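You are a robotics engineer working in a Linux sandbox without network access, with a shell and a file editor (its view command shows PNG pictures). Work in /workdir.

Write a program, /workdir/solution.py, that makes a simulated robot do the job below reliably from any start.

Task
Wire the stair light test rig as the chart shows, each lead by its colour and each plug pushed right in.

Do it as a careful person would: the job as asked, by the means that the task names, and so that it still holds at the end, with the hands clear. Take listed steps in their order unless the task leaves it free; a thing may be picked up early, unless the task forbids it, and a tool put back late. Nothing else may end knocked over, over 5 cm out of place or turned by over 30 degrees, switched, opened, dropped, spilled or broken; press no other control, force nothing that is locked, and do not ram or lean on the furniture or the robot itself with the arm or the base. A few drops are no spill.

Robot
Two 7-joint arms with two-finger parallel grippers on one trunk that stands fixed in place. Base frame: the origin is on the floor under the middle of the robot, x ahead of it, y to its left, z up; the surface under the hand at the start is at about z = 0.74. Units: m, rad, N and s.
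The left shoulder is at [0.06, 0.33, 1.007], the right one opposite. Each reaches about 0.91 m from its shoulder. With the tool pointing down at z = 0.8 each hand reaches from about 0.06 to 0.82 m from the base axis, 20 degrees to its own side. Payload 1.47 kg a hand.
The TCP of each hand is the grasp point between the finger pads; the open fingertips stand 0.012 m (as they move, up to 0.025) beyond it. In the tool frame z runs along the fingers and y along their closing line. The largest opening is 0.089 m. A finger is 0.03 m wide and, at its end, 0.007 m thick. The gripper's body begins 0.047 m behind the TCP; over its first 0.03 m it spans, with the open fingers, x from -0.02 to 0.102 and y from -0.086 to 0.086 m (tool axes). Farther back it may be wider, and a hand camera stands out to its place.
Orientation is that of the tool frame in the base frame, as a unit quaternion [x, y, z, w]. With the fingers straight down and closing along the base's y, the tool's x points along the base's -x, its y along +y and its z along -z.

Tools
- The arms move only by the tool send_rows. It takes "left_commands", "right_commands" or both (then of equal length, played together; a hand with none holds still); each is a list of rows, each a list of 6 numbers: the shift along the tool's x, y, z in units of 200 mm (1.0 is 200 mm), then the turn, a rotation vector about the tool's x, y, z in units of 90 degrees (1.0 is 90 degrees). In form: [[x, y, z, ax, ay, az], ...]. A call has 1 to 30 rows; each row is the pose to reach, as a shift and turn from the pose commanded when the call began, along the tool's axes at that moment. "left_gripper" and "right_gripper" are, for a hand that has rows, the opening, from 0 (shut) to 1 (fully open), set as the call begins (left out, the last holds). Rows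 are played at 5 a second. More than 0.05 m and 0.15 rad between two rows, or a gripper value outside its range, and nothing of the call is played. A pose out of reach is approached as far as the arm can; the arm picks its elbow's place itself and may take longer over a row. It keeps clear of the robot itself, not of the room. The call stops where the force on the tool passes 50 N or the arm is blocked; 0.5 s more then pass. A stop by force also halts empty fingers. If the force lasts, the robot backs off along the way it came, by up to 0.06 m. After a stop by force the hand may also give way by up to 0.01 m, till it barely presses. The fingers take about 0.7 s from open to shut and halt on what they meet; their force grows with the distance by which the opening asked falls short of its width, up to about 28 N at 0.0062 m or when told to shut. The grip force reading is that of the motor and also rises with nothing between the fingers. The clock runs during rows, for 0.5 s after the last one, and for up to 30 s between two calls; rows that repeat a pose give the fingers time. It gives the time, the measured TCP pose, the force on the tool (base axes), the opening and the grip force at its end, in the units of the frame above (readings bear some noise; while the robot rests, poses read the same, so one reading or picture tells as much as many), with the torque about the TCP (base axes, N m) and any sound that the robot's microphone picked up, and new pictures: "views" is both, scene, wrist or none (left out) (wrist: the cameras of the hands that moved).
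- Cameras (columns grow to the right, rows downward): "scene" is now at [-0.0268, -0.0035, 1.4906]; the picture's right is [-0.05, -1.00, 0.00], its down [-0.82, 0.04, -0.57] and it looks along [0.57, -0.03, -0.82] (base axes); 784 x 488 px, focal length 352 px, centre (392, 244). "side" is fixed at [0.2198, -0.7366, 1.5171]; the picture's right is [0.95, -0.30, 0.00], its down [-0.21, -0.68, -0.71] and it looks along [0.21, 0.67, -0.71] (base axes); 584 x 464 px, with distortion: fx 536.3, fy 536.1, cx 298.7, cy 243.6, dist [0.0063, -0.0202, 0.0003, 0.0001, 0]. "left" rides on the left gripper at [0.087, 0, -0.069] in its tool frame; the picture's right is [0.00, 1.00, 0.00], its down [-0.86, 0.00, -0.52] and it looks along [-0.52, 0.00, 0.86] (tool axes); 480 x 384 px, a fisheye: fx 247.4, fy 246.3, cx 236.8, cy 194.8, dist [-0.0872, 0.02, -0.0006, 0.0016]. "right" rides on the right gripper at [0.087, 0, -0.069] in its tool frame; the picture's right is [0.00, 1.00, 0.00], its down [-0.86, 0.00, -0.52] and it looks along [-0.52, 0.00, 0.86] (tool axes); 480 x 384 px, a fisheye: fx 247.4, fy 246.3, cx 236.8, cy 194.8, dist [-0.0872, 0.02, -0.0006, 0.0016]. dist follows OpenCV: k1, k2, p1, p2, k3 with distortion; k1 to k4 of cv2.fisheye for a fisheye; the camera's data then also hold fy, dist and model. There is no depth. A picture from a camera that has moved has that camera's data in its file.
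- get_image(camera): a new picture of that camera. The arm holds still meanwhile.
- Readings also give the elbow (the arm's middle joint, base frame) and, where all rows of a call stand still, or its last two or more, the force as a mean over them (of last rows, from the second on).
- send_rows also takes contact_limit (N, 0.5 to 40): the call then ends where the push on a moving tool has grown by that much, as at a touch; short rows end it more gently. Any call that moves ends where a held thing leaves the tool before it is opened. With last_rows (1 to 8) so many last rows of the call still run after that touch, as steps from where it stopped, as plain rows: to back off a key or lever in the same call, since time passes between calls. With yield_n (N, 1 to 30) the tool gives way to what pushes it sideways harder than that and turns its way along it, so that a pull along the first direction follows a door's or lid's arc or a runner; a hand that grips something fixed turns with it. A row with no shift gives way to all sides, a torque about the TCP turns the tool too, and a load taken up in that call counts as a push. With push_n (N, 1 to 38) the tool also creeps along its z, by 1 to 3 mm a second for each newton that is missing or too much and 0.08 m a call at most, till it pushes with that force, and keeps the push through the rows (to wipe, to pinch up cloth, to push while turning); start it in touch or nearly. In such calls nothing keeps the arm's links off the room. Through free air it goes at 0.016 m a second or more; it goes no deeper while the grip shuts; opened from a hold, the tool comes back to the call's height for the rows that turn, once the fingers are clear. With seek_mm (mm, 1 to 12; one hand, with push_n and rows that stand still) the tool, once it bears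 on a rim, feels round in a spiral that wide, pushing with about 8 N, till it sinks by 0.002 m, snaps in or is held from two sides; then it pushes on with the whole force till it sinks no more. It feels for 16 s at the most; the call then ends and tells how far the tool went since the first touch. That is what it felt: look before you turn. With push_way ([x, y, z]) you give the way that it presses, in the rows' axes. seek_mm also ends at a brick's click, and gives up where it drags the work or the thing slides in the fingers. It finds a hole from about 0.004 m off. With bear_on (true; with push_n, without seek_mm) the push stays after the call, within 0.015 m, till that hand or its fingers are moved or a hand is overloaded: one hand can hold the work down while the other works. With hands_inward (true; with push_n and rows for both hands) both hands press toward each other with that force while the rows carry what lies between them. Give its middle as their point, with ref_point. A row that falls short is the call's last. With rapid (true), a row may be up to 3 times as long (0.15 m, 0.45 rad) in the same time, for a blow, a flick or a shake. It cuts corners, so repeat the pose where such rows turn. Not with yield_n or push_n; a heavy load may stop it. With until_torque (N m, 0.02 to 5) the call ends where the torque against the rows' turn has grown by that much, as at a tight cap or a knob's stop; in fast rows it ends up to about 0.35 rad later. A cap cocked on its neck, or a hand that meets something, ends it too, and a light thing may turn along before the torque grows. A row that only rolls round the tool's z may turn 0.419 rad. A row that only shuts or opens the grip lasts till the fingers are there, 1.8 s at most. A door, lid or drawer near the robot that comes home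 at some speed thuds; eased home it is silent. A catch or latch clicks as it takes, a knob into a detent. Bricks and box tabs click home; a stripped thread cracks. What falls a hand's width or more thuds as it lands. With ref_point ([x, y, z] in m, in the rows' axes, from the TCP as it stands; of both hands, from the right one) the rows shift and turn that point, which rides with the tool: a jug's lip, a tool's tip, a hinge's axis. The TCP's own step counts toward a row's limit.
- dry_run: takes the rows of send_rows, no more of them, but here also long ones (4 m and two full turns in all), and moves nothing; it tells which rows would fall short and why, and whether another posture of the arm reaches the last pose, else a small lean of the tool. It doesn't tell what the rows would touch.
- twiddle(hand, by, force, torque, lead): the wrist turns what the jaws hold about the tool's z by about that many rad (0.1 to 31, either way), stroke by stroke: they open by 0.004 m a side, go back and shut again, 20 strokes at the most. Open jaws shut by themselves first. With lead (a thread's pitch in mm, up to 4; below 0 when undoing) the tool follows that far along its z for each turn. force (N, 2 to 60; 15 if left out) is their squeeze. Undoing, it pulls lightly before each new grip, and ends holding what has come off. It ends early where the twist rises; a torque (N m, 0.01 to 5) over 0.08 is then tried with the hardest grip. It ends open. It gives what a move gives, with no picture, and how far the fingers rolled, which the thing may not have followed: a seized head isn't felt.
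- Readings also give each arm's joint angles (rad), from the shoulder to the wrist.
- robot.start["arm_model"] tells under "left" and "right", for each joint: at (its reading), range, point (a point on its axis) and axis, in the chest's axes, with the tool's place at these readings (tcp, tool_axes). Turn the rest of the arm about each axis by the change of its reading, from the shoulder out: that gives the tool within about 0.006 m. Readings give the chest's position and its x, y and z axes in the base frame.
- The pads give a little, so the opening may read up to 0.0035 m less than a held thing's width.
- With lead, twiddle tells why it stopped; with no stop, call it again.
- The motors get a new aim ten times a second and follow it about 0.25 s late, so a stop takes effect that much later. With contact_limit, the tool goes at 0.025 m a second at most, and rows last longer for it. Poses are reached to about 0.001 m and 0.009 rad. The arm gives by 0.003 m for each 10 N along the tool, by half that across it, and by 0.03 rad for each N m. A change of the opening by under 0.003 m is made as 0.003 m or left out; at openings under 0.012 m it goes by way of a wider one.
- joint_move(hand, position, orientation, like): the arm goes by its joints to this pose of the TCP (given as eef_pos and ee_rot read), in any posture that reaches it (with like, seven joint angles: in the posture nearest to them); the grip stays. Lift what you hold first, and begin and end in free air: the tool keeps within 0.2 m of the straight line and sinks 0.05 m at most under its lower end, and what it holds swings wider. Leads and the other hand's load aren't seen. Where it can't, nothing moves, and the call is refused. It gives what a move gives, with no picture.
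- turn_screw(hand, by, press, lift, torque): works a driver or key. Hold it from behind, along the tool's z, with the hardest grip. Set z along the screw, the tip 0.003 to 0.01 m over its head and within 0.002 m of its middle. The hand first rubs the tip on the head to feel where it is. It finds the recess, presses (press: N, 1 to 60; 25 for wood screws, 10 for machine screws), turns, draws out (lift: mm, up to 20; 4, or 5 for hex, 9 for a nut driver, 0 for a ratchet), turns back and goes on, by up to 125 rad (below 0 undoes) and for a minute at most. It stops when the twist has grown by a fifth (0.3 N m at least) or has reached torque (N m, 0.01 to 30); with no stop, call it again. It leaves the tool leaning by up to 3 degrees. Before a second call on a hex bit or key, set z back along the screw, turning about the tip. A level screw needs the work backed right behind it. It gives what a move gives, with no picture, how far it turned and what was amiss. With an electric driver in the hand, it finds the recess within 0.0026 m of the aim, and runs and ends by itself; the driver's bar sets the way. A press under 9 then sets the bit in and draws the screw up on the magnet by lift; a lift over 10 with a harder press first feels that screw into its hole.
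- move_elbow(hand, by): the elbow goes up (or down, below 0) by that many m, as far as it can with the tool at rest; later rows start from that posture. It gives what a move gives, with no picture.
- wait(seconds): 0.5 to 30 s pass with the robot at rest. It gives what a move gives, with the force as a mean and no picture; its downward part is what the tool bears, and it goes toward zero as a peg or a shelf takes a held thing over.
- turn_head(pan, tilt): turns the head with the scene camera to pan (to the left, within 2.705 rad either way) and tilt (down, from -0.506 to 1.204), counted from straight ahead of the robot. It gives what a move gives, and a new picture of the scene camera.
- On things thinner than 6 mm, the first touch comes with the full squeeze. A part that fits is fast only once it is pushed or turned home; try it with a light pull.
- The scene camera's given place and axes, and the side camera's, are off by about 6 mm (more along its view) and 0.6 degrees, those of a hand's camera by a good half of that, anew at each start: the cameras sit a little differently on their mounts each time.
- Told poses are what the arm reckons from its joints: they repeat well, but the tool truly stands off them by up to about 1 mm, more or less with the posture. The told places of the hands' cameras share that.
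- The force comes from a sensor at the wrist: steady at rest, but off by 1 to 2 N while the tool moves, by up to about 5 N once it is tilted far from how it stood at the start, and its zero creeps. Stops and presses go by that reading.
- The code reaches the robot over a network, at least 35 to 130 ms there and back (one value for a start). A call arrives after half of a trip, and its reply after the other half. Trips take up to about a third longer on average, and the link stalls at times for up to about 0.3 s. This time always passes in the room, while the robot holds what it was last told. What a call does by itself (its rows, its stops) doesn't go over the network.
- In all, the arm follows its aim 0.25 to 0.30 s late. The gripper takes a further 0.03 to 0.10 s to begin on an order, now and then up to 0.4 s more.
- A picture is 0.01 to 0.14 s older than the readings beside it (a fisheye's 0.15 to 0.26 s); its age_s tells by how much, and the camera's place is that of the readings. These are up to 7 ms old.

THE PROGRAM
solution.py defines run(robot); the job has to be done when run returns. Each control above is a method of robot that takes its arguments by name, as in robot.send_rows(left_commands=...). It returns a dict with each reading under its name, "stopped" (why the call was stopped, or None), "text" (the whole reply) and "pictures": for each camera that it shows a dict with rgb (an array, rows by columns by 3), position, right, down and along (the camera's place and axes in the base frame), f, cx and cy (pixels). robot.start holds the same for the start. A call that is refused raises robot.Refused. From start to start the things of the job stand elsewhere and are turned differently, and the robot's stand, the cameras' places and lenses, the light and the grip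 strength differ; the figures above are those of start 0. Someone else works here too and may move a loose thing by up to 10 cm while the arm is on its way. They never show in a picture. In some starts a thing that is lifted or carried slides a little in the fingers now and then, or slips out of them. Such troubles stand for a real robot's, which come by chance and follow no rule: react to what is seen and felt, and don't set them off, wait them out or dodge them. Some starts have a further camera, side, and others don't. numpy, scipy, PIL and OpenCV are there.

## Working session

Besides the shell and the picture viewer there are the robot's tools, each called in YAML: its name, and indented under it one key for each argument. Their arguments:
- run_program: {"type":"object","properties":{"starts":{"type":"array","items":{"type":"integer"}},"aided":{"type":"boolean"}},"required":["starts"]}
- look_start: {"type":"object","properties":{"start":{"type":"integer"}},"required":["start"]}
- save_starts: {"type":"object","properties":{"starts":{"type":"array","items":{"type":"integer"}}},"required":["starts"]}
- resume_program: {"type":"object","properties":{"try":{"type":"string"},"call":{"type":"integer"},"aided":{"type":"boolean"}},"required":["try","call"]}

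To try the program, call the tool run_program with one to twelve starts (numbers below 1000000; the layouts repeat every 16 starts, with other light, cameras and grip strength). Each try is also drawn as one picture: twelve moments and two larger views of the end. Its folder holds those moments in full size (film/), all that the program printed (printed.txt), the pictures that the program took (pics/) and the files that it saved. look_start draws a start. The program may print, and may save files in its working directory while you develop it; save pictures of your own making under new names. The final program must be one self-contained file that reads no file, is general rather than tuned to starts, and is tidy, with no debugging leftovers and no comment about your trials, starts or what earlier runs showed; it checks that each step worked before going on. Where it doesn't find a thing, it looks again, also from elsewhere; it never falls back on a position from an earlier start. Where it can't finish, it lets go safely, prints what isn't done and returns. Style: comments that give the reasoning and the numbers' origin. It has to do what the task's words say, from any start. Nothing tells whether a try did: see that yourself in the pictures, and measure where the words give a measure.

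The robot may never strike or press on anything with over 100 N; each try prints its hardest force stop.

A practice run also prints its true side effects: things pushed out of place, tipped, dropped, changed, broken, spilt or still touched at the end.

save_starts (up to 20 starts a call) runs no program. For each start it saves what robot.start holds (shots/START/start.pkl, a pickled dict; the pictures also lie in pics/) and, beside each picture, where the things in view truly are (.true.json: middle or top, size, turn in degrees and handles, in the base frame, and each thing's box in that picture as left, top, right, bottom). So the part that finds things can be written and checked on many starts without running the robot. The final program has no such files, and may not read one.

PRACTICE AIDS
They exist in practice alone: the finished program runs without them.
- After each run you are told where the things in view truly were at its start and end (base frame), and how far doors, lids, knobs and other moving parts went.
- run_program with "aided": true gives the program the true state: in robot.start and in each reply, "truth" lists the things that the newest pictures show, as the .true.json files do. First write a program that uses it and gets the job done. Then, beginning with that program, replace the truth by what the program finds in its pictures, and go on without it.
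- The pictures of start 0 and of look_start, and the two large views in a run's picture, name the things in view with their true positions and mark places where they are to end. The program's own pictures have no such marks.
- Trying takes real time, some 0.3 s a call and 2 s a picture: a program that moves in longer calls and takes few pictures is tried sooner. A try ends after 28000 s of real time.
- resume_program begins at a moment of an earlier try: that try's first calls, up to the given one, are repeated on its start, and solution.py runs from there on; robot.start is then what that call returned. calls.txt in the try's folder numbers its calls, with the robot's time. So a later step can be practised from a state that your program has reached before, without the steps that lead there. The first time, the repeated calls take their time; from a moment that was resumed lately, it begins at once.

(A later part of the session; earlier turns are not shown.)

View /workdir/v/a.png

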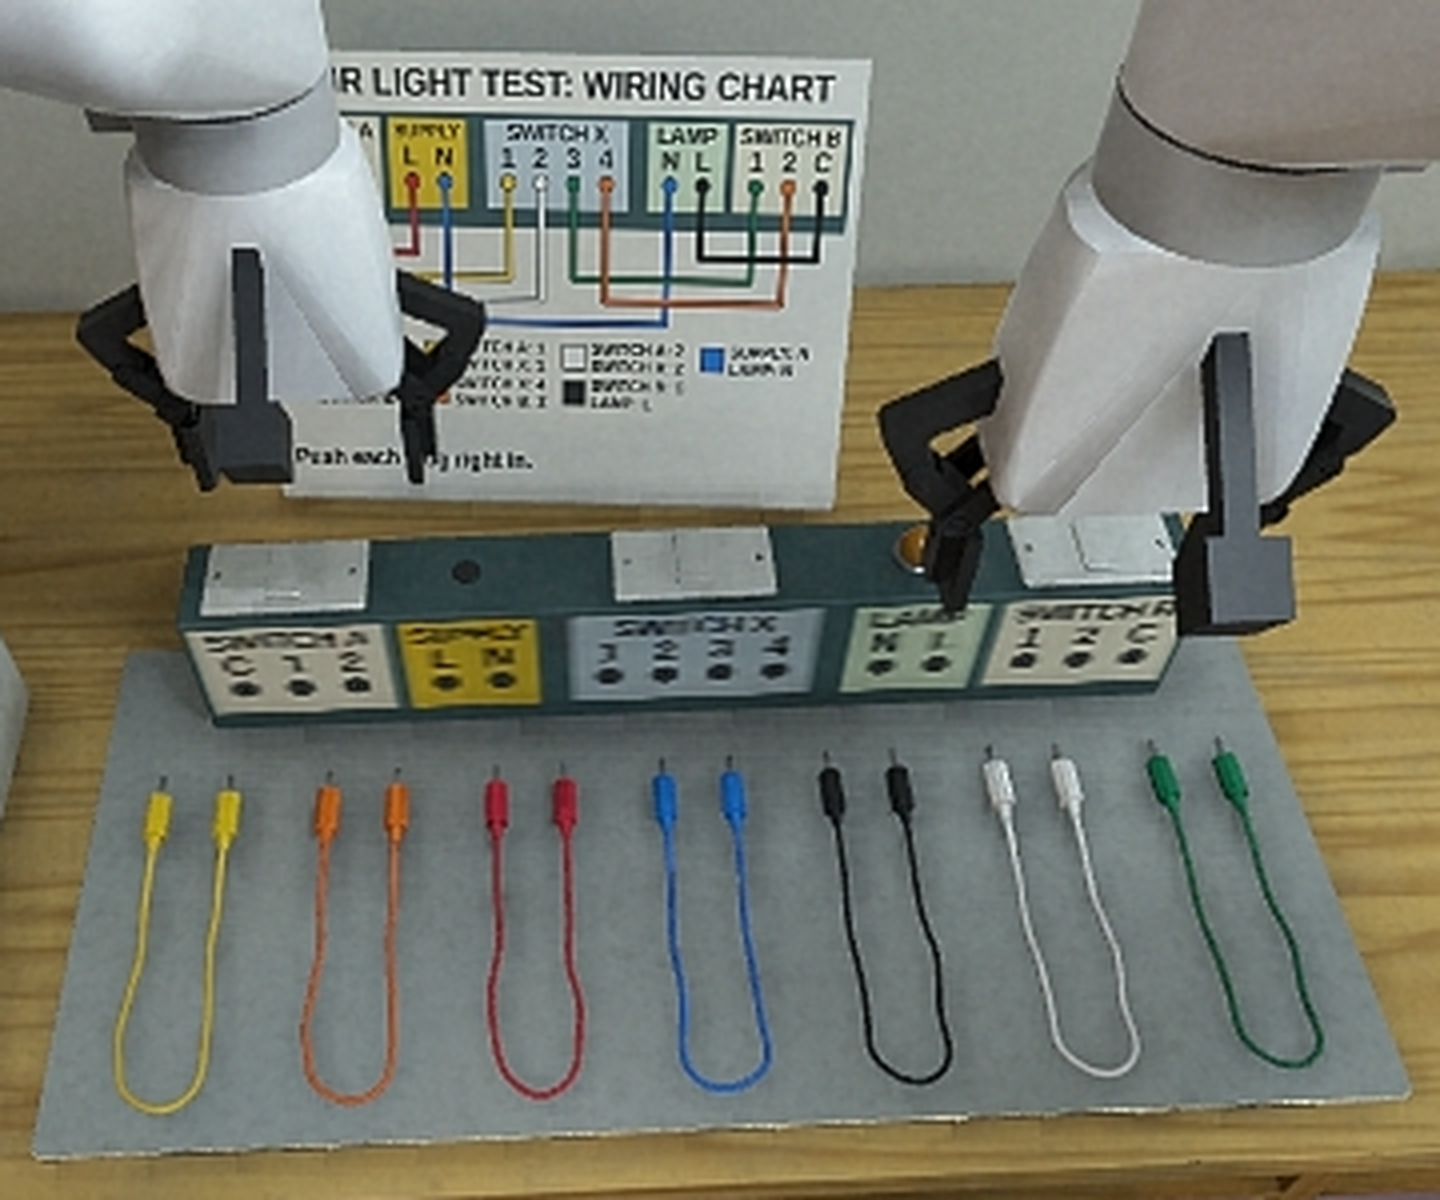

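View /workdir/v/b.png

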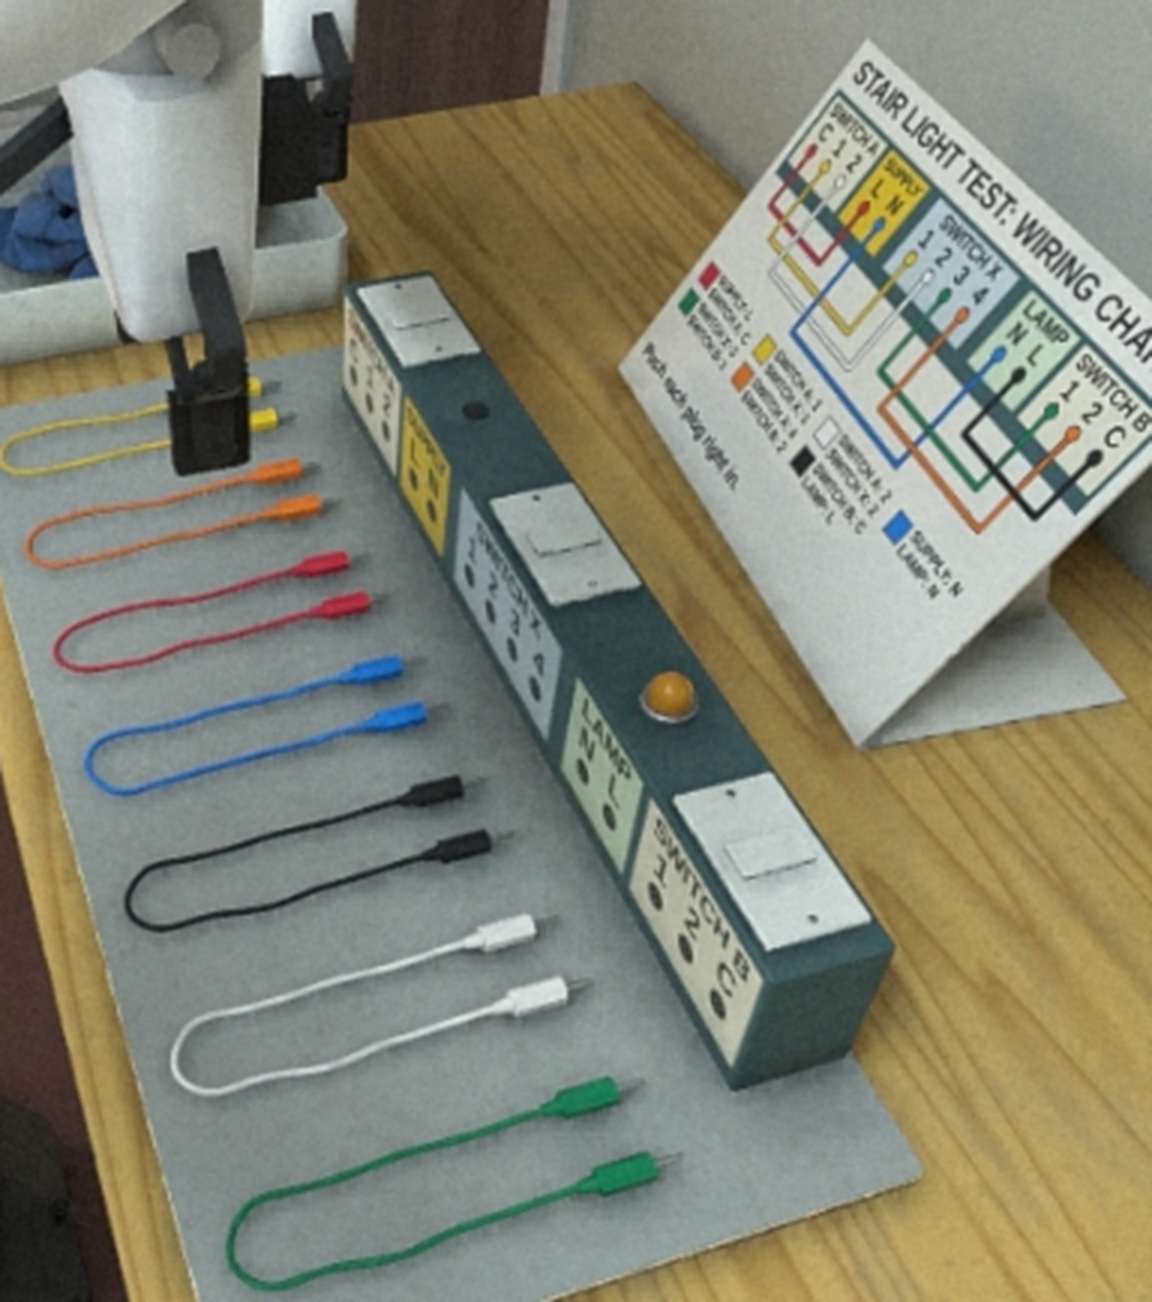

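View /workdir/v/scene0.png

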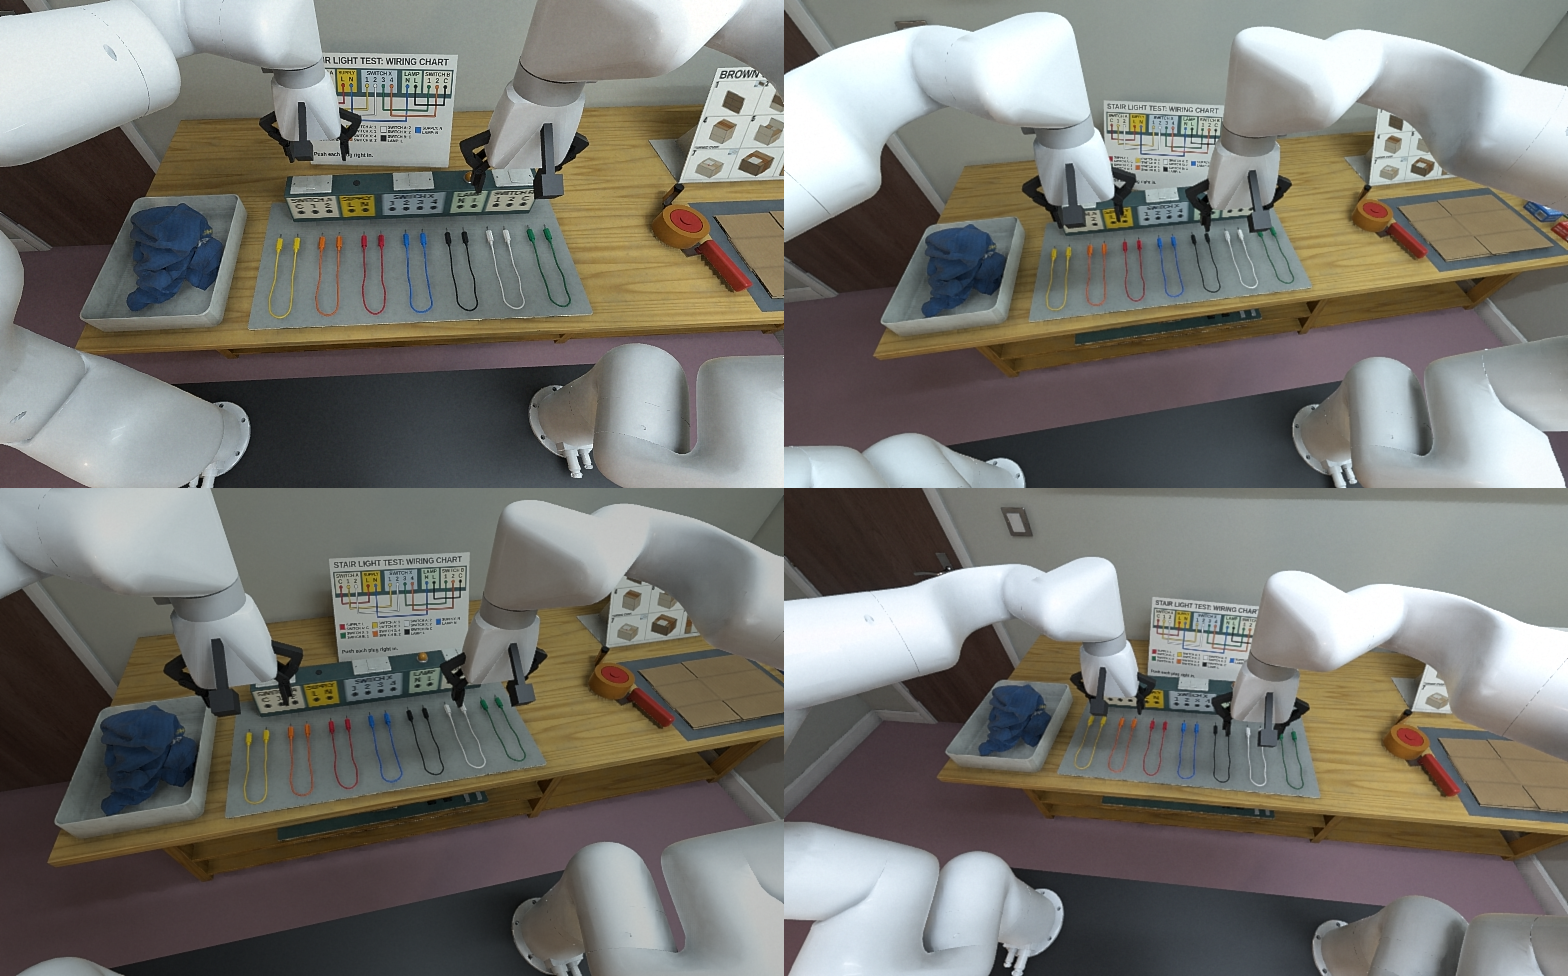

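View /workdir/v/scene1.png

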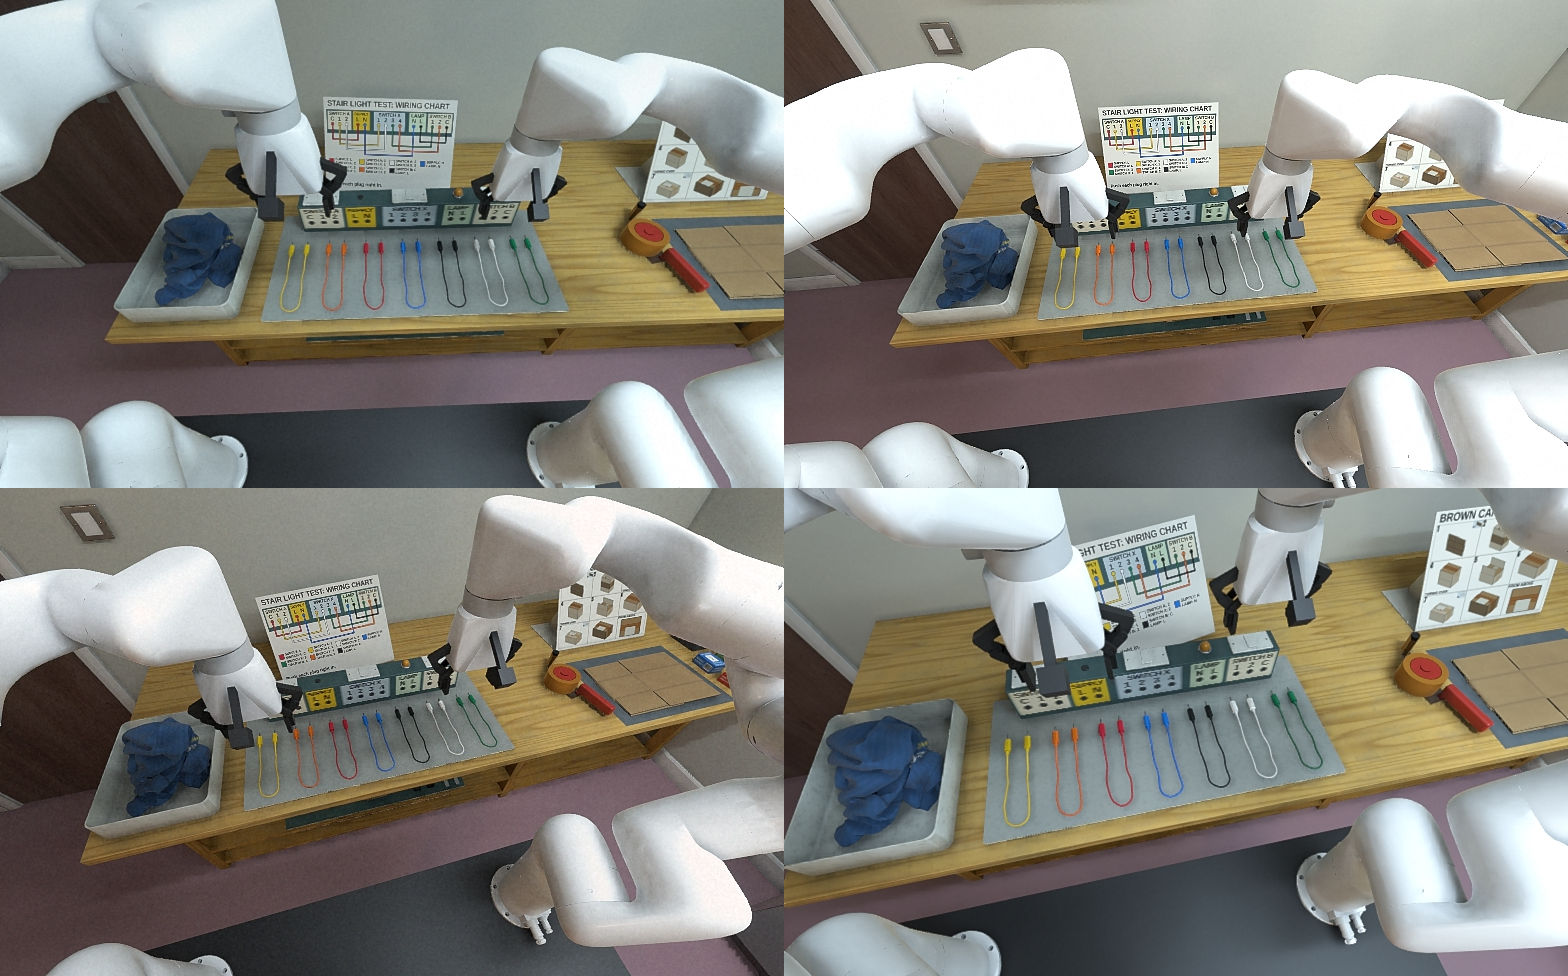

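View /workdir/v/scene2.png

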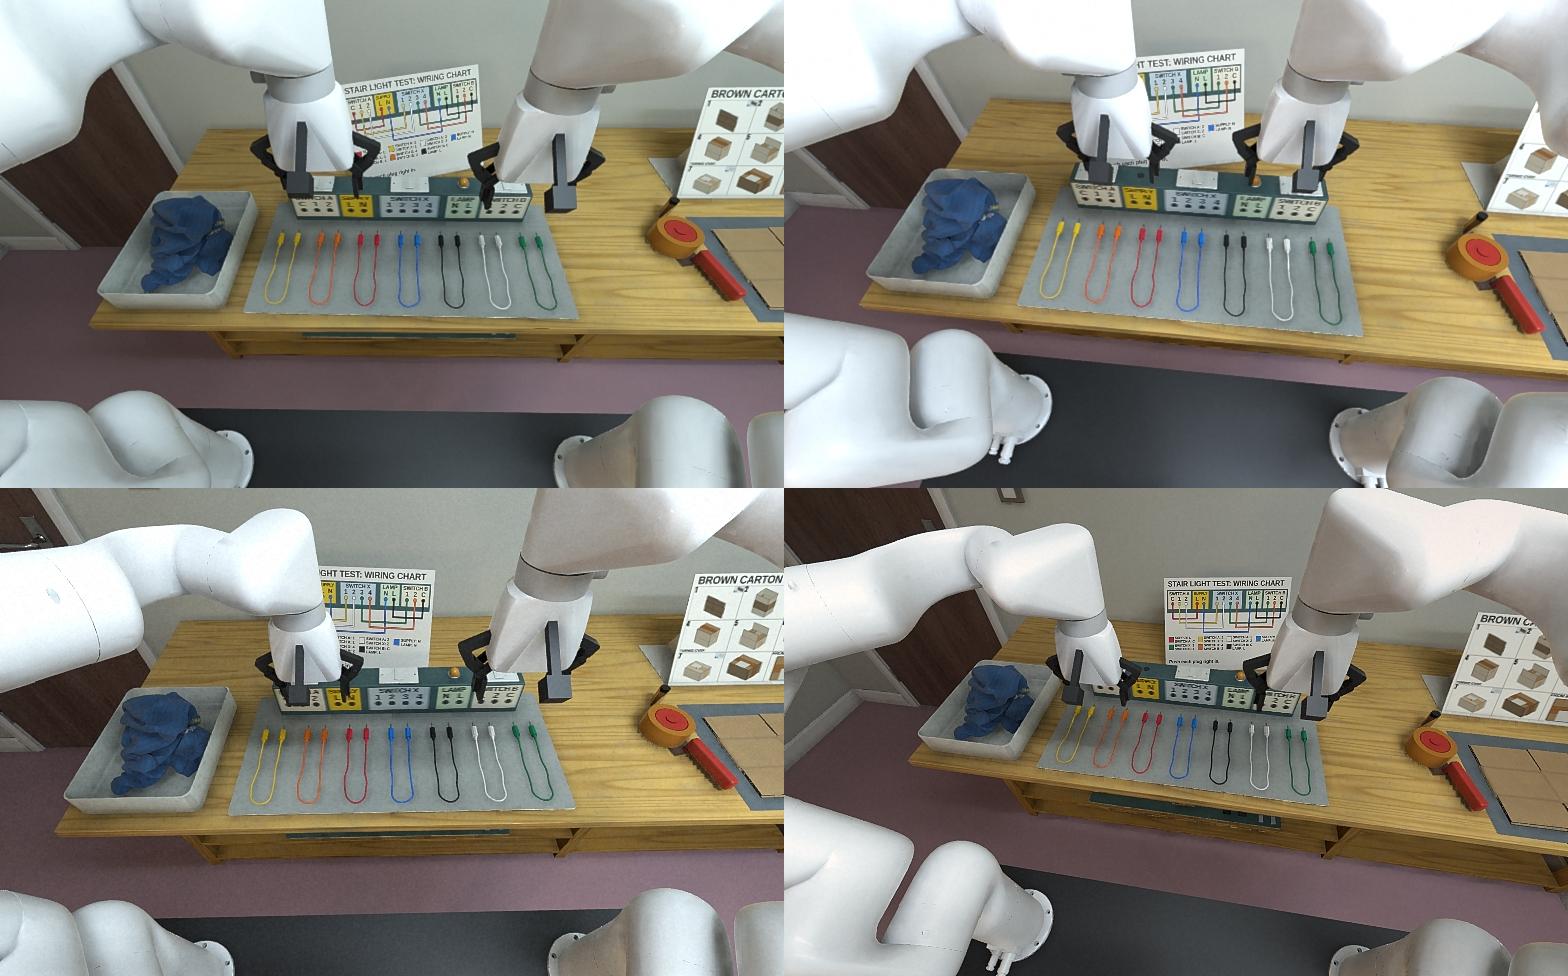

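View /workdir/v/scene3.png

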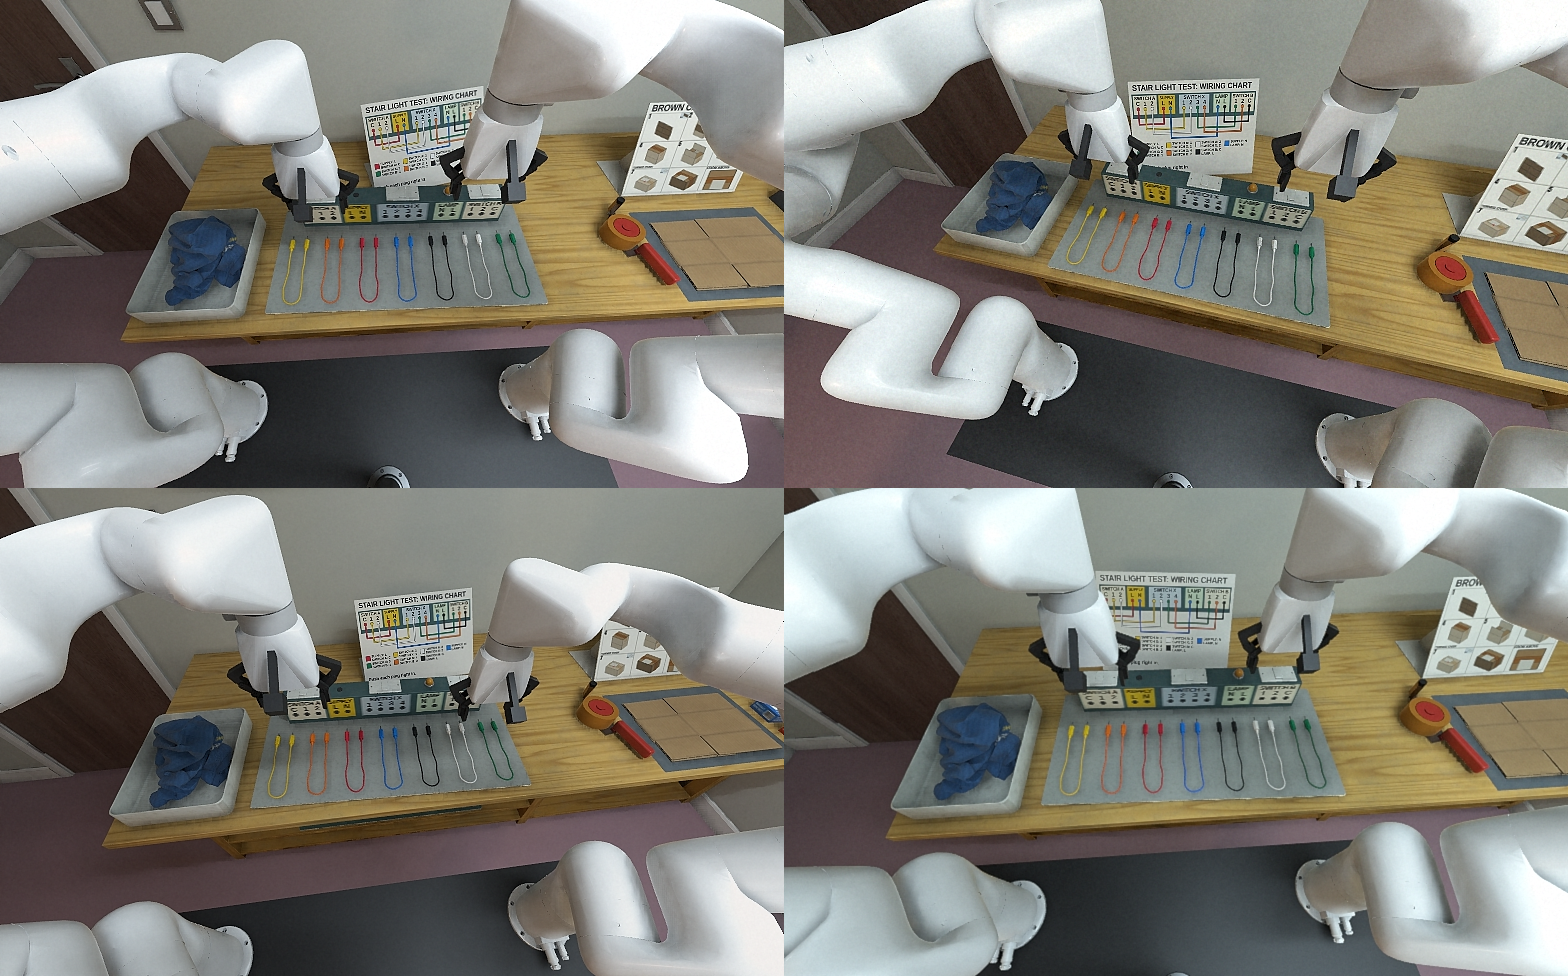

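```bash
cd /workdir && python3 - <<'E'
import json,glob,pickle
import numpy as np
for i in range(16):
    s=pickle.load(open(f'shots/{i}/start.pkl','rb'))
    T=json.load(open(f'shots/{i}/pics/000_scene.true.json'))['things']
    print(i,'L',s['left_eef_pos'],'R',s['right_eef_pos'],'head',s['head pan, tilt'],s['chest position'],list(s['pictures']), s['pictures']['scene']['f'],s['pictures']['scene']['position'],s['pictures']['left']['f'],s['pictures']['left']['rgb'].shape)
    print('   ',' '.join(f"{t['name'][:3]}{t['centre']}y{t['yaw']}" for t in T if 'plug' in t['name']))
E
```

```text
0 L [0.4888, 0.1164, 1.0525] R [0.3411, -0.1924, 1.1144] head [-0.045, 0.962] [0.0, -0.0001, 1.007] ['scene', 'right', 'left', 'side'] 352.2 [-0.0268 -0.0035  1.4906] 247.4 (384, 480, 3)
    red[0.494, 0.05, 0.755]y90.0 red[0.494, 0.006, 0.755]y90.0 yel[0.494, 0.266, 0.755]y90.0 yel[0.494, 0.222, 0.755]y90.0 whi[0.494, -0.274, 0.755]y90.0 whi[0.494, -0.318, 0.755]y90.0 blu[0.494, -0.058, 0.755]y90.0 blu[0.494, -0.102, 0.755]y90.0 gre[0.494, -0.382, 0.755]y90.0 gre[0.494, -0.426, 0.755]y90.0
1 L [0.3842, 0.0769, 1.1316] R [0.3537, -0.1687, 1.1162] head [-0.155, 0.852] [0.0, -0.0001, 1.007] ['scene', 'right', 'left', 'side'] 321.2 [-0.0188 -0.013   1.4968] 247.4 (384, 480, 3)
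    red[0.643, 0.051, 0.755]y89.0 red[0.643, 0.007, 0.755]y89.0 yel[0.646, 0.267, 0.755]y89.0 yel[0.645, 0.223, 0.755]y89.0 whi[0.639, -0.273, 0.755]y89.0 whi[0.638, -0.317, 0.755]y89.0 blu[0.642, -0.057, 0.755]y89.0 blu[0.641, -0.101, 0.755]y89.0 gre[0.638, -0.381, 0.755]y89.0 gre[0.637, -0.425, 0.755]y89.0
2 L [0.3777, 0.1033, 1.1304] R [0.3796, -0.2647, 1.0698] head [-0.206, 0.867] [-0.0001, -0.0, 1.0071] ['scene', 'right', 'left', 'side'] 367.1 [-0.0227 -0.0167  1.4981] 247.4 (384, 480, 3)
    red[0.639, 0.011, 0.755]y90.0 red[0.639, -0.033, 0.755]y90.0 yel[0.641, 0.227, 0.755]y90.0 yel[0.641, 0.183, 0.755]y90.0 whi[0.637, -0.313, 0.755]y90.0 whi[0.637, -0.357, 0.755]y90.0 blu[0.639, -0.097, 0.755]y90.0 blu[0.638, -0.141, 0.755]y90.0 gre[0.636, -0.421, 0.755]y90.0 gre[0.636, -0.465, 0.755]y90.0
3 L [0.4277, 0.1765, 1.0601] R [0.3774, -0.1041, 1.0687] head [0.103, 0.86] [-0.0, -0.0, 1.007] ['scene', 'right', 'left', 'side'] 292.5 [-0.021   0.0083  1.4985] 247.4 (384, 480, 3)
    red[0.652, 0.155, 0.755]y89.0 red[0.652, 0.111, 0.755]y89.0 yel[0.654, 0.371, 0.755]y89.0 yel[0.654, 0.327, 0.755]y89.0 whi[0.649, -0.169, 0.755]y89.0 whi[0.649, -0.213, 0.755]y89.0 blu[0.651, 0.047, 0.755]y89.0 blu[0.651, 0.003, 0.755]y89.0 gre[0.648, -0.277, 0.755]y89.0 gre[0.648, -0.321, 0.755]y89.0
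4 L [0.3682, 0.1329, 1.1313] R [0.438, -0.2494, 1.0431] head [-0.038, 0.874] [-0.0, 0.0001, 1.007] ['scene', 'right', 'left', 'side'] 327.5 [-0.0214 -0.0031  1.4975] 247.4 (384, 480, 3)
    red[0.594, 0.05, 0.755]y90.0 red[0.594, 0.006, 0.755]y90.0 yel[0.594, 0.266, 0.755]y90.0 yel[0.594, 0.222, 0.755]y90.0 whi[0.594, -0.274, 0.755]y90.0 whi[0.594, -0.318, 0.755]y90.0 blu[0.594, -0.058, 0.755]y90.0 blu[0.594, -0.102, 0.755]y90.0 gre[0.594, -0.382, 0.755]y90.0 gre[0.594, -0.426, 0.755]y90.0
5 L [0.3775, 0.1058, 1.1016] R [0.3949, -0.2399, 1.0566] head [-0.112, 0.848] [-0.0, -0.0, 1.0069] ['scene', 'right', 'left', 'side'] 313.5 [-0.0204 -0.0092  1.4996] 247.4 (384, 480, 3)
    red[0.639, 0.055, 0.755]y90.0 red[0.639, 0.011, 0.755]y90.0 yel[0.638, 0.271, 0.755]y90.0 yel[0.638, 0.227, 0.755]y90.0 whi[0.64, -0.269, 0.755]y90.0 whi[0.64, -0.313, 0.755]y90.0 blu[0.639, -0.053, 0.755]y90.0 blu[0.639, -0.097, 0.755]y90.0 gre[0.64, -0.377, 0.755]y90.0 gre[0.64, -0.421, 0.755]y90.0
6 L [0.3752, 0.1117, 1.0829] R [0.3731, -0.2735, 1.106] head [-0.258, 0.869] [0.0002, 0.0, 1.0072] ['scene', 'right', 'left', 'side'] 313.4 [-0.0237 -0.0208  1.4979] 247.4 (384, 480, 3)
    red[0.644, 0.0, 0.755]y90.0 red[0.644, -0.044, 0.755]y90.0 yel[0.644, 0.216, 0.755]y90.0 yel[0.644, 0.172, 0.755]y90.0 whi[0.644, -0.324, 0.755]y90.0 whi[0.644, -0.368, 0.755]y90.0 blu[0.644, -0.108, 0.755]y90.0 blu[0.644, -0.152, 0.755]y90.0 gre[0.644, -0.432, 0.755]y90.0 gre[0.644, -0.476, 0.755]y90.0
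7 L [0.3177, 0.0449, 1.1431] R [0.396, -0.2382, 1.1123] head [-0.218, 0.983] [0.0001, 0.0001, 1.0072] ['scene', 'right', 'left', 'side'] 374.2 [-0.0298 -0.016   1.4891] 247.4 (384, 480, 3)
    red[0.5, 0.052, 0.755]y90.0 red[0.5, 0.008, 0.755]y90.0 yel[0.499, 0.268, 0.755]y90.0 yel[0.499, 0.224, 0.755]y90.0 whi[0.501, -0.272, 0.755]y90.0 whi[0.501, -0.316, 0.755]y90.0 blu[0.5, -0.056, 0.755]y90.0 blu[0.5, -0.1, 0.755]y90.0 gre[0.501, -0.38, 0.755]y90.0 gre[0.502, -0.424, 0.755]y90.0
8 L [0.3736, 0.1172, 1.1358] R [0.3538, -0.1666, 1.1313] head [0.019, 0.892] [-0.0, -0.0001, 1.0071] ['scene', 'right', 'left', 'side'] 350.9 [-0.0224  0.0015  1.4961] 247.4 (384, 480, 3)
    red[0.592, 0.11, 0.755]y89.0 red[0.591, 0.066, 0.755]y89.0 yel[0.594, 0.326, 0.755]y89.0 yel[0.594, 0.282, 0.755]y89.0 whi[0.588, -0.214, 0.755]y89.0 whi[0.587, -0.258, 0.755]y89.0 blu[0.59, 0.002, 0.755]y89.0 blu[0.59, -0.042, 0.755]y89.0 gre[0.586, -0.322, 0.755]y89.0 gre[0.586, -0.366, 0.755]y89.0
9 L [0.3675, 0.135, 1.1027] R [0.3748, -0.1136, 1.1064] head [0.103, 0.981] [0.0001, -0.0, 1.0067] ['scene', 'right', 'left', 'side'] 356.6 [-0.0266  0.0077  1.4866] 247.4 (384, 480, 3)
    red[0.494, 0.15, 0.755]y90.0 red[0.494, 0.106, 0.755]y90.0 yel[0.494, 0.366, 0.755]y90.0 yel[0.494, 0.322, 0.755]y90.0 whi[0.494, -0.174, 0.755]y90.0 whi[0.494, -0.218, 0.755]y90.0 blu[0.494, 0.042, 0.755]y90.0 blu[0.494, -0.002, 0.755]y90.0 gre[0.494, -0.282, 0.755]y90.0 gre[0.494, -0.326, 0.755]y90.0
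10 L [0.446, 0.1225, 1.0428] R [0.3499, -0.176, 1.1421] head [-0.019, 0.881] [0.0003, -0.0, 1.0072] ['scene', 'right', 'left', 'side'] 370.4 [-0.0217 -0.0015  1.497 ] 247.4 (384, 480, 3)
    red[0.594, 0.1, 0.755]y90.0 red[0.594, 0.056, 0.755]y90.0 yel[0.594, 0.316, 0.755]y90.0 yel[0.594, 0.272, 0.755]y90.0 whi[0.594, -0.224, 0.755]y90.0 whi[0.594, -0.268, 0.755]y90.0 blu[0.594, -0.008, 0.755]y90.0 blu[0.594, -0.052, 0.755]y90.0 gre[0.594, -0.332, 0.755]y90.0 gre[0.594, -0.376, 0.755]y90.0
11 L [0.4091, 0.2164, 1.063] R [0.3725, -0.1207, 1.1228] head [0.152, 0.867] [-0.0, 0.0, 1.0071] ['scene', 'right', 'left', 'side'] 327.5 [-0.0218  0.0123  1.498 ] 247.4 (384, 480, 3)
    red[0.644, 0.2, 0.755]y90.0 red[0.644, 0.156, 0.755]y90.0 yel[0.644, 0.416, 0.755]y90.0 yel[0.644, 0.372, 0.755]y90.0 whi[0.644, -0.124, 0.755]y90.0 whi[0.644, -0.168, 0.755]y90.0 blu[0.644, 0.092, 0.755]y90.0 blu[0.644, 0.048, 0.755]y90.0 gre[0.644, -0.232, 0.755]y90.0 gre[0.644, -0.276, 0.755]y90.0
12 L [0.3748, 0.1117, 1.0689] R [0.3401, -0.1942, 1.1326] head [-0.059, 0.955] [-0.0001, 0.0001, 1.0072] ['scene', 'right', 'left', 'side'] 293.3 [-0.0263 -0.0046  1.4912] 247.4 (384, 480, 3)
    red[0.507, 0.053, 0.755]y89.0 red[0.506, 0.009, 0.755]y89.0 yel[0.511, 0.269, 0.755]y89.0 yel[0.51, 0.225, 0.755]y89.0 whi[0.501, -0.271, 0.755]y89.0 whi[0.5, -0.315, 0.755]y89.0 blu[0.505, -0.055, 0.755]y89.0 blu[0.504, -0.099, 0.755]y89.0 gre[0.499, -0.379, 0.755]y89.0 gre[0.498, -0.423, 0.755]y89.0
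13 L [0.3907, 0.2473, 1.0773] R [0.3713, -0.1241, 1.1407] head [0.23, 0.962] [0.0001, 0.0, 1.0069] ['scene', 'right', 'left', 'side'] 299.4 [-0.0286  0.0172  1.4906] 247.4 (384, 480, 3)
    red[0.537, 0.21, 0.755]y90.0 red[0.537, 0.166, 0.755]y90.0 yel[0.537, 0.426, 0.755]y90.0 yel[0.537, 0.382, 0.755]y90.0 whi[0.537, -0.114, 0.755]y90.0 whi[0.537, -0.158, 0.755]y90.0 blu[0.537, 0.102, 0.755]y90.0 blu[0.537, 0.058, 0.755]y90.0 gre[0.537, -0.222, 0.755]y90.0 gre[0.537, -0.266, 0.755]y90.0
14 L [0.3754, 0.1121, 1.1338] R [0.3891, -0.2505, 1.0502] head [-0.126, 0.864] [0.0, 0.0, 1.007] ['scene', 'right', 'left', 'side'] 305.1 [-0.0213 -0.0102  1.4984] 247.4 (384, 480, 3)
    red[0.608, 0.06, 0.755]y88.0 red[0.606, 0.016, 0.755]y88.0 yel[0.615, 0.276, 0.755]y88.0 yel[0.613, 0.232, 0.755]y88.0 whi[0.597, -0.263, 0.755]y88.0 whi[0.595, -0.307, 0.755]y88.0 blu[0.604, -0.048, 0.755]y88.0 blu[0.602, -0.092, 0.755]y88.0 gre[0.593, -0.371, 0.755]y88.0 gre[0.592, -0.415, 0.755]y88.0
15 L [0.3749, 0.1133, 1.1033] R [0.4059, -0.2222, 1.0868] head [-0.052, 0.951] [0.0002, -0.0001, 1.007] ['scene', 'right', 'left', 'side'] 309.3 [-0.0261 -0.004   1.4915] 247.4 (384, 480, 3)
    red[0.512, 0.053, 0.755]y88.0 red[0.511, 0.009, 0.755]y88.0 yel[0.519, 0.269, 0.755]y88.0 yel[0.517, 0.225, 0.755]y88.0 whi[0.502, -0.271, 0.755]y88.0 whi[0.5, -0.315, 0.755]y88.0 blu[0.508, -0.055, 0.755]y88.0 blu[0.507, -0.099, 0.755]y88.0 gre[0.498, -0.379, 0.755]y88.0 gre[0.497, -0.423, 0.755]y88.0
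```

```bash
mkdir -p /workdir/dev && cd /workdir/dev && cat > base.py <<'E'
import numpy as np, cv2, pickle, time
from scipy.spatial.transform import Rotation as Rot

UP = np.array([0.0, 0.0, 1.0])

def unit(v):
    v = np.asarray(v, float)
    return v / np.linalg.norm(v, axis=-1, keepdims=True)

class View:
    def __init__(self, pic):
        self.rgb = np.asarray(pic["rgb"])
        self.pos = np.array(pic["position"], float)
        axes = np.array([pic["right"], pic["down"], pic["along"]], float).T
        self.R = Rot.from_matrix(axes).as_matrix()
        self.f = np.array([pic["f"], pic.get("fy", pic["f"])], float)
        self.c = np.array([pic["cx"], pic["cy"]], float)
        self.model = pic.get("model")
        self.k = np.array(pic["dist"], float) if self.model else None
    def project(self, P):
        q = (np.asarray(P, float) - self.pos) @ self.R
        if self.model == "fisheye":
            r = np.hypot(q[..., 0], q[..., 1]) + 1e-12
            t = np.arctan2(r, q[..., 2]); t2 = t * t; k = self.k
            xy = q[..., :2] * (t * (1 + t2 * (k[0] + t2 * (k[1] + t2 * (k[2] + t2 * k[3])))) / r)[..., None]
        else:
            xy = q[..., :2] / q[..., 2:]
            if self.model:
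                r2 = (xy ** 2).sum(-1, keepdims=True)
                xy = xy * (1 + self.k[0] * r2 + self.k[1] * r2 * r2)
        return xy * self.f + self.c
    def rays(self, uv):
        xy = (np.asarray(uv, float) - self.c) / self.f
        if self.model == "fisheye":
            d = np.hypot(xy[..., 0], xy[..., 1]) + 1e-12; t = d.copy(); k = self.k
            for _ in range(12):
                t2 = t * t
                t = d / (1 + t2 * (k[0] + t2 * (k[1] + t2 * (k[2] + t2 * k[3]))))
            q = np.concatenate([xy * (np.sin(t) / d)[..., None], np.cos(t)[..., None]], -1)
        else:
            q = unit(np.concatenate([xy, np.ones(xy.shape[:-1] + (1,))], -1))
        return q @ self.R.T
    def on_plane(self, uv, point, normal=UP):
        d = self.rays(uv)
        return self.pos + d * (((np.asarray(point) - self.pos) @ normal) / (d @ normal))[..., None]

def triangulate(views, uvs):
    A = np.zeros((3, 3)); b = np.zeros(3)
    for v, uv in zip(views, uvs):
        d = v.rays(np.array(uv, float)); M = np.eye(3) - np.outer(d, d)
        A += M; b += M @ v.pos
    return np.linalg.solve(A, b)

DOWN = np.diag([-1.0, 1.0, -1.0])
def attitude(yaw=0.0, lean=0.0, roll=0.0):
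    """fingers down, leaned so that they point forward by lean, then turned by yaw"""
    return (Rot.from_euler("z", yaw) * Rot.from_euler("x", roll) * Rot.from_euler("y", -lean)).as_matrix() @ DOWN

class Bot:
    def __init__(self, robot):
        self.r = robot; self.s = robot.start; self.n = 0; self.log = []
        self.cmd = {h: self.pose(h) for h in ("left", "right")}
    def pose(self, h):
        return np.array(self.s[h + "_eef_pos"]), Rot.from_quat(self.s[h + "_ee_rot"]).as_matrix()
    def rows(self, h, path, step, n=None):
        p0, R0 = self.cmd[h]; out = []; p, R = p0, R0
        for q, S in path:
            q = np.asarray(q, float)
            w = Rot.from_matrix(R.T @ S).as_rotvec()
            m = n or max(1, int(np.ceil(max(np.linalg.norm(q - p) / step, np.linalg.norm(w) / 0.14))))
            for i in range(1, m + 1):
                a = i / m
                Ri = R @ Rot.from_rotvec(w * a).as_matrix()
                out.append(list(R0.T @ (p + (q - p) * a - p0) / 0.2) + list(Rot.from_matrix(R0.T @ Ri).as_rotvec() / (np.pi / 2)))
            p, R = q, S
        return [[float(x) for x in r] for r in out]
    def go(self, paths, step=0.045, grip=None, hold=0, **kw):
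        rows = {h: self.rows(h, p, step) for h, p in paths.items()}
        n = max(len(r) for r in rows.values()) + hold
        for h, r in rows.items():
            kw[h + "_commands"] = r + [r[-1]] * (n - len(r))
            if grip and h in grip: kw[h + "_gripper"] = grip[h]
        t = time.time()
        self.s = self.r.send_rows(**kw)
        for h in paths:
            tgt = (np.asarray(paths[h][-1][0], float), paths[h][-1][1])
            p, R = self.pose(h)
            print(f"t={self.s['time']:.1f} wall={time.time()-t:.1f} {h} n={n} pos={p.round(4)} err={((p-tgt[0])*1000).round(1)} rot={Rot.from_matrix(tgt[1].T@R).as_rotvec().round(4)} F={self.s[h+'_force']} w={self.s[h+'_width']} g={self.s[h+'_grip_force']} q={self.s[h+'_joint angles']} stop={self.s['stopped']}")
            self.cmd[h] = (p, R) if (self.s["stopped"] or 'push_n' in kw) else tgt
        return self.s
    def snap(self, cam, tag=""):
        t = time.time()
        s = self.r.get_image(camera=cam)
        self.n += 1
        d = dict(s["pictures"][cam]); d["state"] = {k: v for k, v in self.s.items() if k != "pictures"}; d["truth"] = s.get("truth")
        pickle.dump(d, open(f"s{self.n:03d}_{cam}_{tag}.pkl", "wb"))
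        print("snap", self.n, cam, tag, f"wall={time.time()-t:.1f}", [k for k in s])
        return View(d)
E
cat > m0.py <<'E'
from base import *
s=pickle.load(open('../shots/0/start.pkl','rb'))
V={k:View(v) for k,v in s['pictures'].items()}
a=lambda x,y:(240+x/4-.375,40+y/4-.375)
b=lambda x,y:(200+x/3-.33,30+y/3-.33)
pts={'AC':(a(247,689),b(353,379)),'A2':(a(357,685),b(386,428)),'X1':(a(609,677),b(469,576)),'X4':(a(774,670),b(535,690)),'LN':(a(880,667),b(583,771)),'B1':(a(1023,661),b(655,896)),'BC':(a(1131,656),b(718,1005)),
'topleft':(a(180,622),b(345,287)),'botright':(a(1157,692),b(735,1088)),'plugtip':(a(1217,738),b(682,1157)),
'chartBR':(a(833,510),b(864,748)),'chartBL':(a(283,495),b(620,370))}
for k,(p,q) in pts.items(): print(k,triangulate([V['scene'],V['side']],[p,q]).round(4))
E
python3 m0.py
```

```text
AC [0.5599 0.1997 0.8006]
A2 [0.5601 0.1302 0.8034]
X1 [ 0.5612 -0.0304  0.8004]
X4 [ 0.5624 -0.1369  0.7995]
LN [ 0.5628 -0.2055  0.7994]
B1 [ 0.5631 -0.2987  0.7996]
BC [ 0.5641 -0.3699  0.7991]
topleft [0.5607 0.2265 0.8639]
botright [ 0.5653 -0.3989  0.7617]
plugtip [ 0.5212 -0.4261  0.7648]
chartBR [ 0.7602 -0.2076  0.753 ]
chartBL [0.7896 0.2055 0.7554]
```

```bash
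cd /workdir/dev && cat > e1.py <<'E'

def run(robot):
    b = Bot(robot)
    D = attitude()
    b.go({"left": [([0.36, 0.42, 1.05], D)], "right": [([0.36, -0.52, 1.05], D)]})
    b.snap("scene", "clear")
    A = attitude(0, 0.6)
    b.go({"left": [([0.56, 0.0, 0.98], A)]})
    b.snap("left", "chart")
    A = attitude(0, 0.26)
    b.go({"left": [([0.44, 0.12, 0.88], A)], "right": [([0.44, -0.28, 0.88], A)]})
    b.snap("left", "rig"); b.snap("right", "rig")
    b.go({"left": [([0.49, 0.05, 0.82], A)], "right": [([0.46, -0.12, 0.83], attitude(1.3, 0.4))]}, grip={"left": 0.4})
    b.snap("left", "pre"); b.snap("right", "pre")
    b.go({"left": [([0.45, 0.082, 0.80], A)]}, grip={"left": 0.16}, hold=3)
    b.go({"left": [([0.45, 0.082, 0.755], A)]}, step=0.003, contact_limit=3)
    print(b.s["text"])
    b.snap("left", "touch"); b.snap("right", "touch"); b.snap("side", "touch")
    b.go({"left": [([0.45, 0.082, 0.82], A)]})
E
cat base.py e1.py > ../solution.py
```

```text
(no output)
```

run_program:
  starts: [0]
  aided: true

```text
start 0: the program ran to its end; ended at 18 s after 16 calls; force stops 0; side effects: none; picture: runs/002_start0/film.png
truly, at the start (base frame, m): red lead middle [0.376, 0.028, 0.751]; red plug middle [0.494, 0.05, 0.755], turned 90.0 degrees; red plug middle [0.494, 0.006, 0.755], turned 90.0 degrees; yellow lead middle [0.376, 0.244, 0.751]; yellow plug middle [0.494, 0.266, 0.755], turned 90.0 degrees; yellow plug middle [0.494, 0.222, 0.755], turned 90.0 degrees; white lead middle [0.375, -0.296, 0.751]; white plug middle [0.494, -0.274, 0.755], turned 90.0 degrees; white plug middle [0.494, -0.318, 0.755], turned 90.0 degrees; blue lead middle [0.375, -0.08, 0.751]; blue plug middle [0.494, -0.058, 0.755], turned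 90.0 degrees; blue plug middle [0.494, -0.102, 0.755], turned 90.0 degrees; green lead middle [0.375, -0.404, 0.751]; green plug middle [0.494, -0.382, 0.755], turned 90.0 degrees; green plug middle [0.494, -0.426, 0.755], turned 90.0 degrees; orange lead middle [0.376, 0.136, 0.751]
truly, at the end (base frame, m): red lead middle [0.376, 0.028, 0.751]; red plug middle [0.494, 0.05, 0.755], turned 90.0 degrees; red plug middle [0.494, 0.006, 0.755], turned 90.0 degrees; yellow lead middle [0.376, 0.244, 0.751]; yellow plug middle [0.494, 0.266, 0.755], turned 90.0 degrees; yellow plug middle [0.494, 0.222, 0.755], turned 90.0 degrees; white lead middle [0.375, -0.296, 0.751]; white plug middle [0.494, -0.274, 0.755], turned 90.0 degrees; white plug middle [0.494, -0.318, 0.755], turned 90.0 degrees; blue lead middle [0.375, -0.08, 0.751]; blue plug middle [0.494, -0.058, 0.755], turned 90.0 degrees; blue plug middle [0.494, -0.102, 0.755], turned 90.0 degrees; green lead middle [0.375, -0.404, 0.751]; green plug middle [0.494, -0.382, 0.755], turned 90.0 degrees; green plug middle [0.494, -0.426, 0.755], turned 90.0 degrees; orange lead middle [0.376, 0.136, 0.751]
=10 pos=[0.4902 0.0494 0.8194] err=[ 0.2 -0.6 -0.6] rot=[-0.0017 -0.0006  0.0022] F=[-0.4, 0.2, 0.3] w=0.0358 g=0.1 q=[0.881, 0.265, -0.274, 2.26, -0.195, 0.421, -2.347] stop=None
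t=11.9 wall=1.9 right n=10 pos=[ 0.4581 -0.1392  0.8356] err=[ -1.9 -19.2   5.6] rot=[0.0468 0.0117 0.1497] F=[0.3, -0.1, 0.3] w=0.089 g=0.1 q=[1.915, -1.454, -1.513, 2.443, -1.468, 1.131, -3.065] stop=None
snap 5 left pre wall=0.7 ['stopped', 'text', 'taken', 'truth', 'pictures']
snap 6 right pre wall=0.5 ['stopped', 'text', 'taken', 'truth', 'pictures']
t=13.8 wall=1.1 left n=5 pos=[0.4496 0.0805 0.7996] err=[-0.4 -1.5 -0.4] rot=[ 0.0003 -0.0006  0.002 ] F=[-0.1, -0.1, 0.3] w=0.0141 g=0.0 q=[0.904, 0.185, -0.312, 2.454, -0.297, 0.311, -2.265] stop=None
t=16.6 wall=2.8 left n=16 pos=[0.4501 0.0802 0.776 ] err=[ 0.1 -1.8 21. ] rot=[-0.0017  0.0014  0.0022] F=[-0.5, -0.2, 0.3] w=0.0141 g=0.1 q=[0.892, 0.258, -0.304, 2.452, -0.3, 0.241, -2.251] stop=stopped in row 11 (left hand): the force on the tool changed by as much as was asked; the commanded pose now lies on the row's line, as far along as the tool got
time: 16.6
left_eef_pos: [0.4501, 0.0802, 0.776]
left_ee_rot: [0.001, 0.992, 0.001, 0.129]
left_force: [-0.5, -0.2, 0.3]
left_wrist_torque: [0.02, -0.04, 0.02]
left_width: 0.0141
left_grip_force: 0.1
left_joint angles: [0.892, 0.258, -0.304, 2.452, -0.3, 0.241, -2.251]
left_elbow: [0.1491, 0.2441, 1.278]
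right_eef_pos: [0.458, -0.1397, 0.8359]
right_ee_rot: [-0.529, 0.827, 0.108, 0.158]
right_force: [0.3, 0.1, 0.3]
right_wrist_torque: [-0.02, 0.06, 0.02]
right_width: 0.089
right_grip_force: 0.0
right_joint angles: [1.913, -1.449, -1.511, 2.445, -1.466, 1.129, -3.06]
right_elbow: [0.2071, -0.586, 1.0461]
left joints allow a turn about the tool's z of: [1.047, -6.283]
chest position: [0.0, -0.0001, 1.007]
chest axes: [[1.0, 0.0, 0.0], [0.0, 1.0, 0.0], [0.0, 0.0, 1.0]]
head pan, tilt: [-0.045, 0.962]
stopped in row 11 (left hand): the force on the tool changed by as much as was asked; the commanded pose now lies on the row's line, as far along as the tool got
snap 7 left touch wall=0.7 ['stopped', 'text', 'taken', 'truth', 'pictures']
snap 8 right touch wall=0.8 ['stopped', 'text', 'taken', 'truth', 'pictures']
snap 9 side touch wall=0.7 ['stopped', 'text', 'taken', 'truth', 'pictures']
t=17.8 wall=0.9 left n=1 pos=[0.4505 0.083  0.8201] err=[0.5 1.  0.1] rot=[ 0.0003 -0.0006  0.002 ] F=[0.0, 0.0, 0.4] w=0.0141 g=0.2 q=[0.883, 0.122, -0.293, 2.452, -0.304, 0.37, -2.276] stop=None
```

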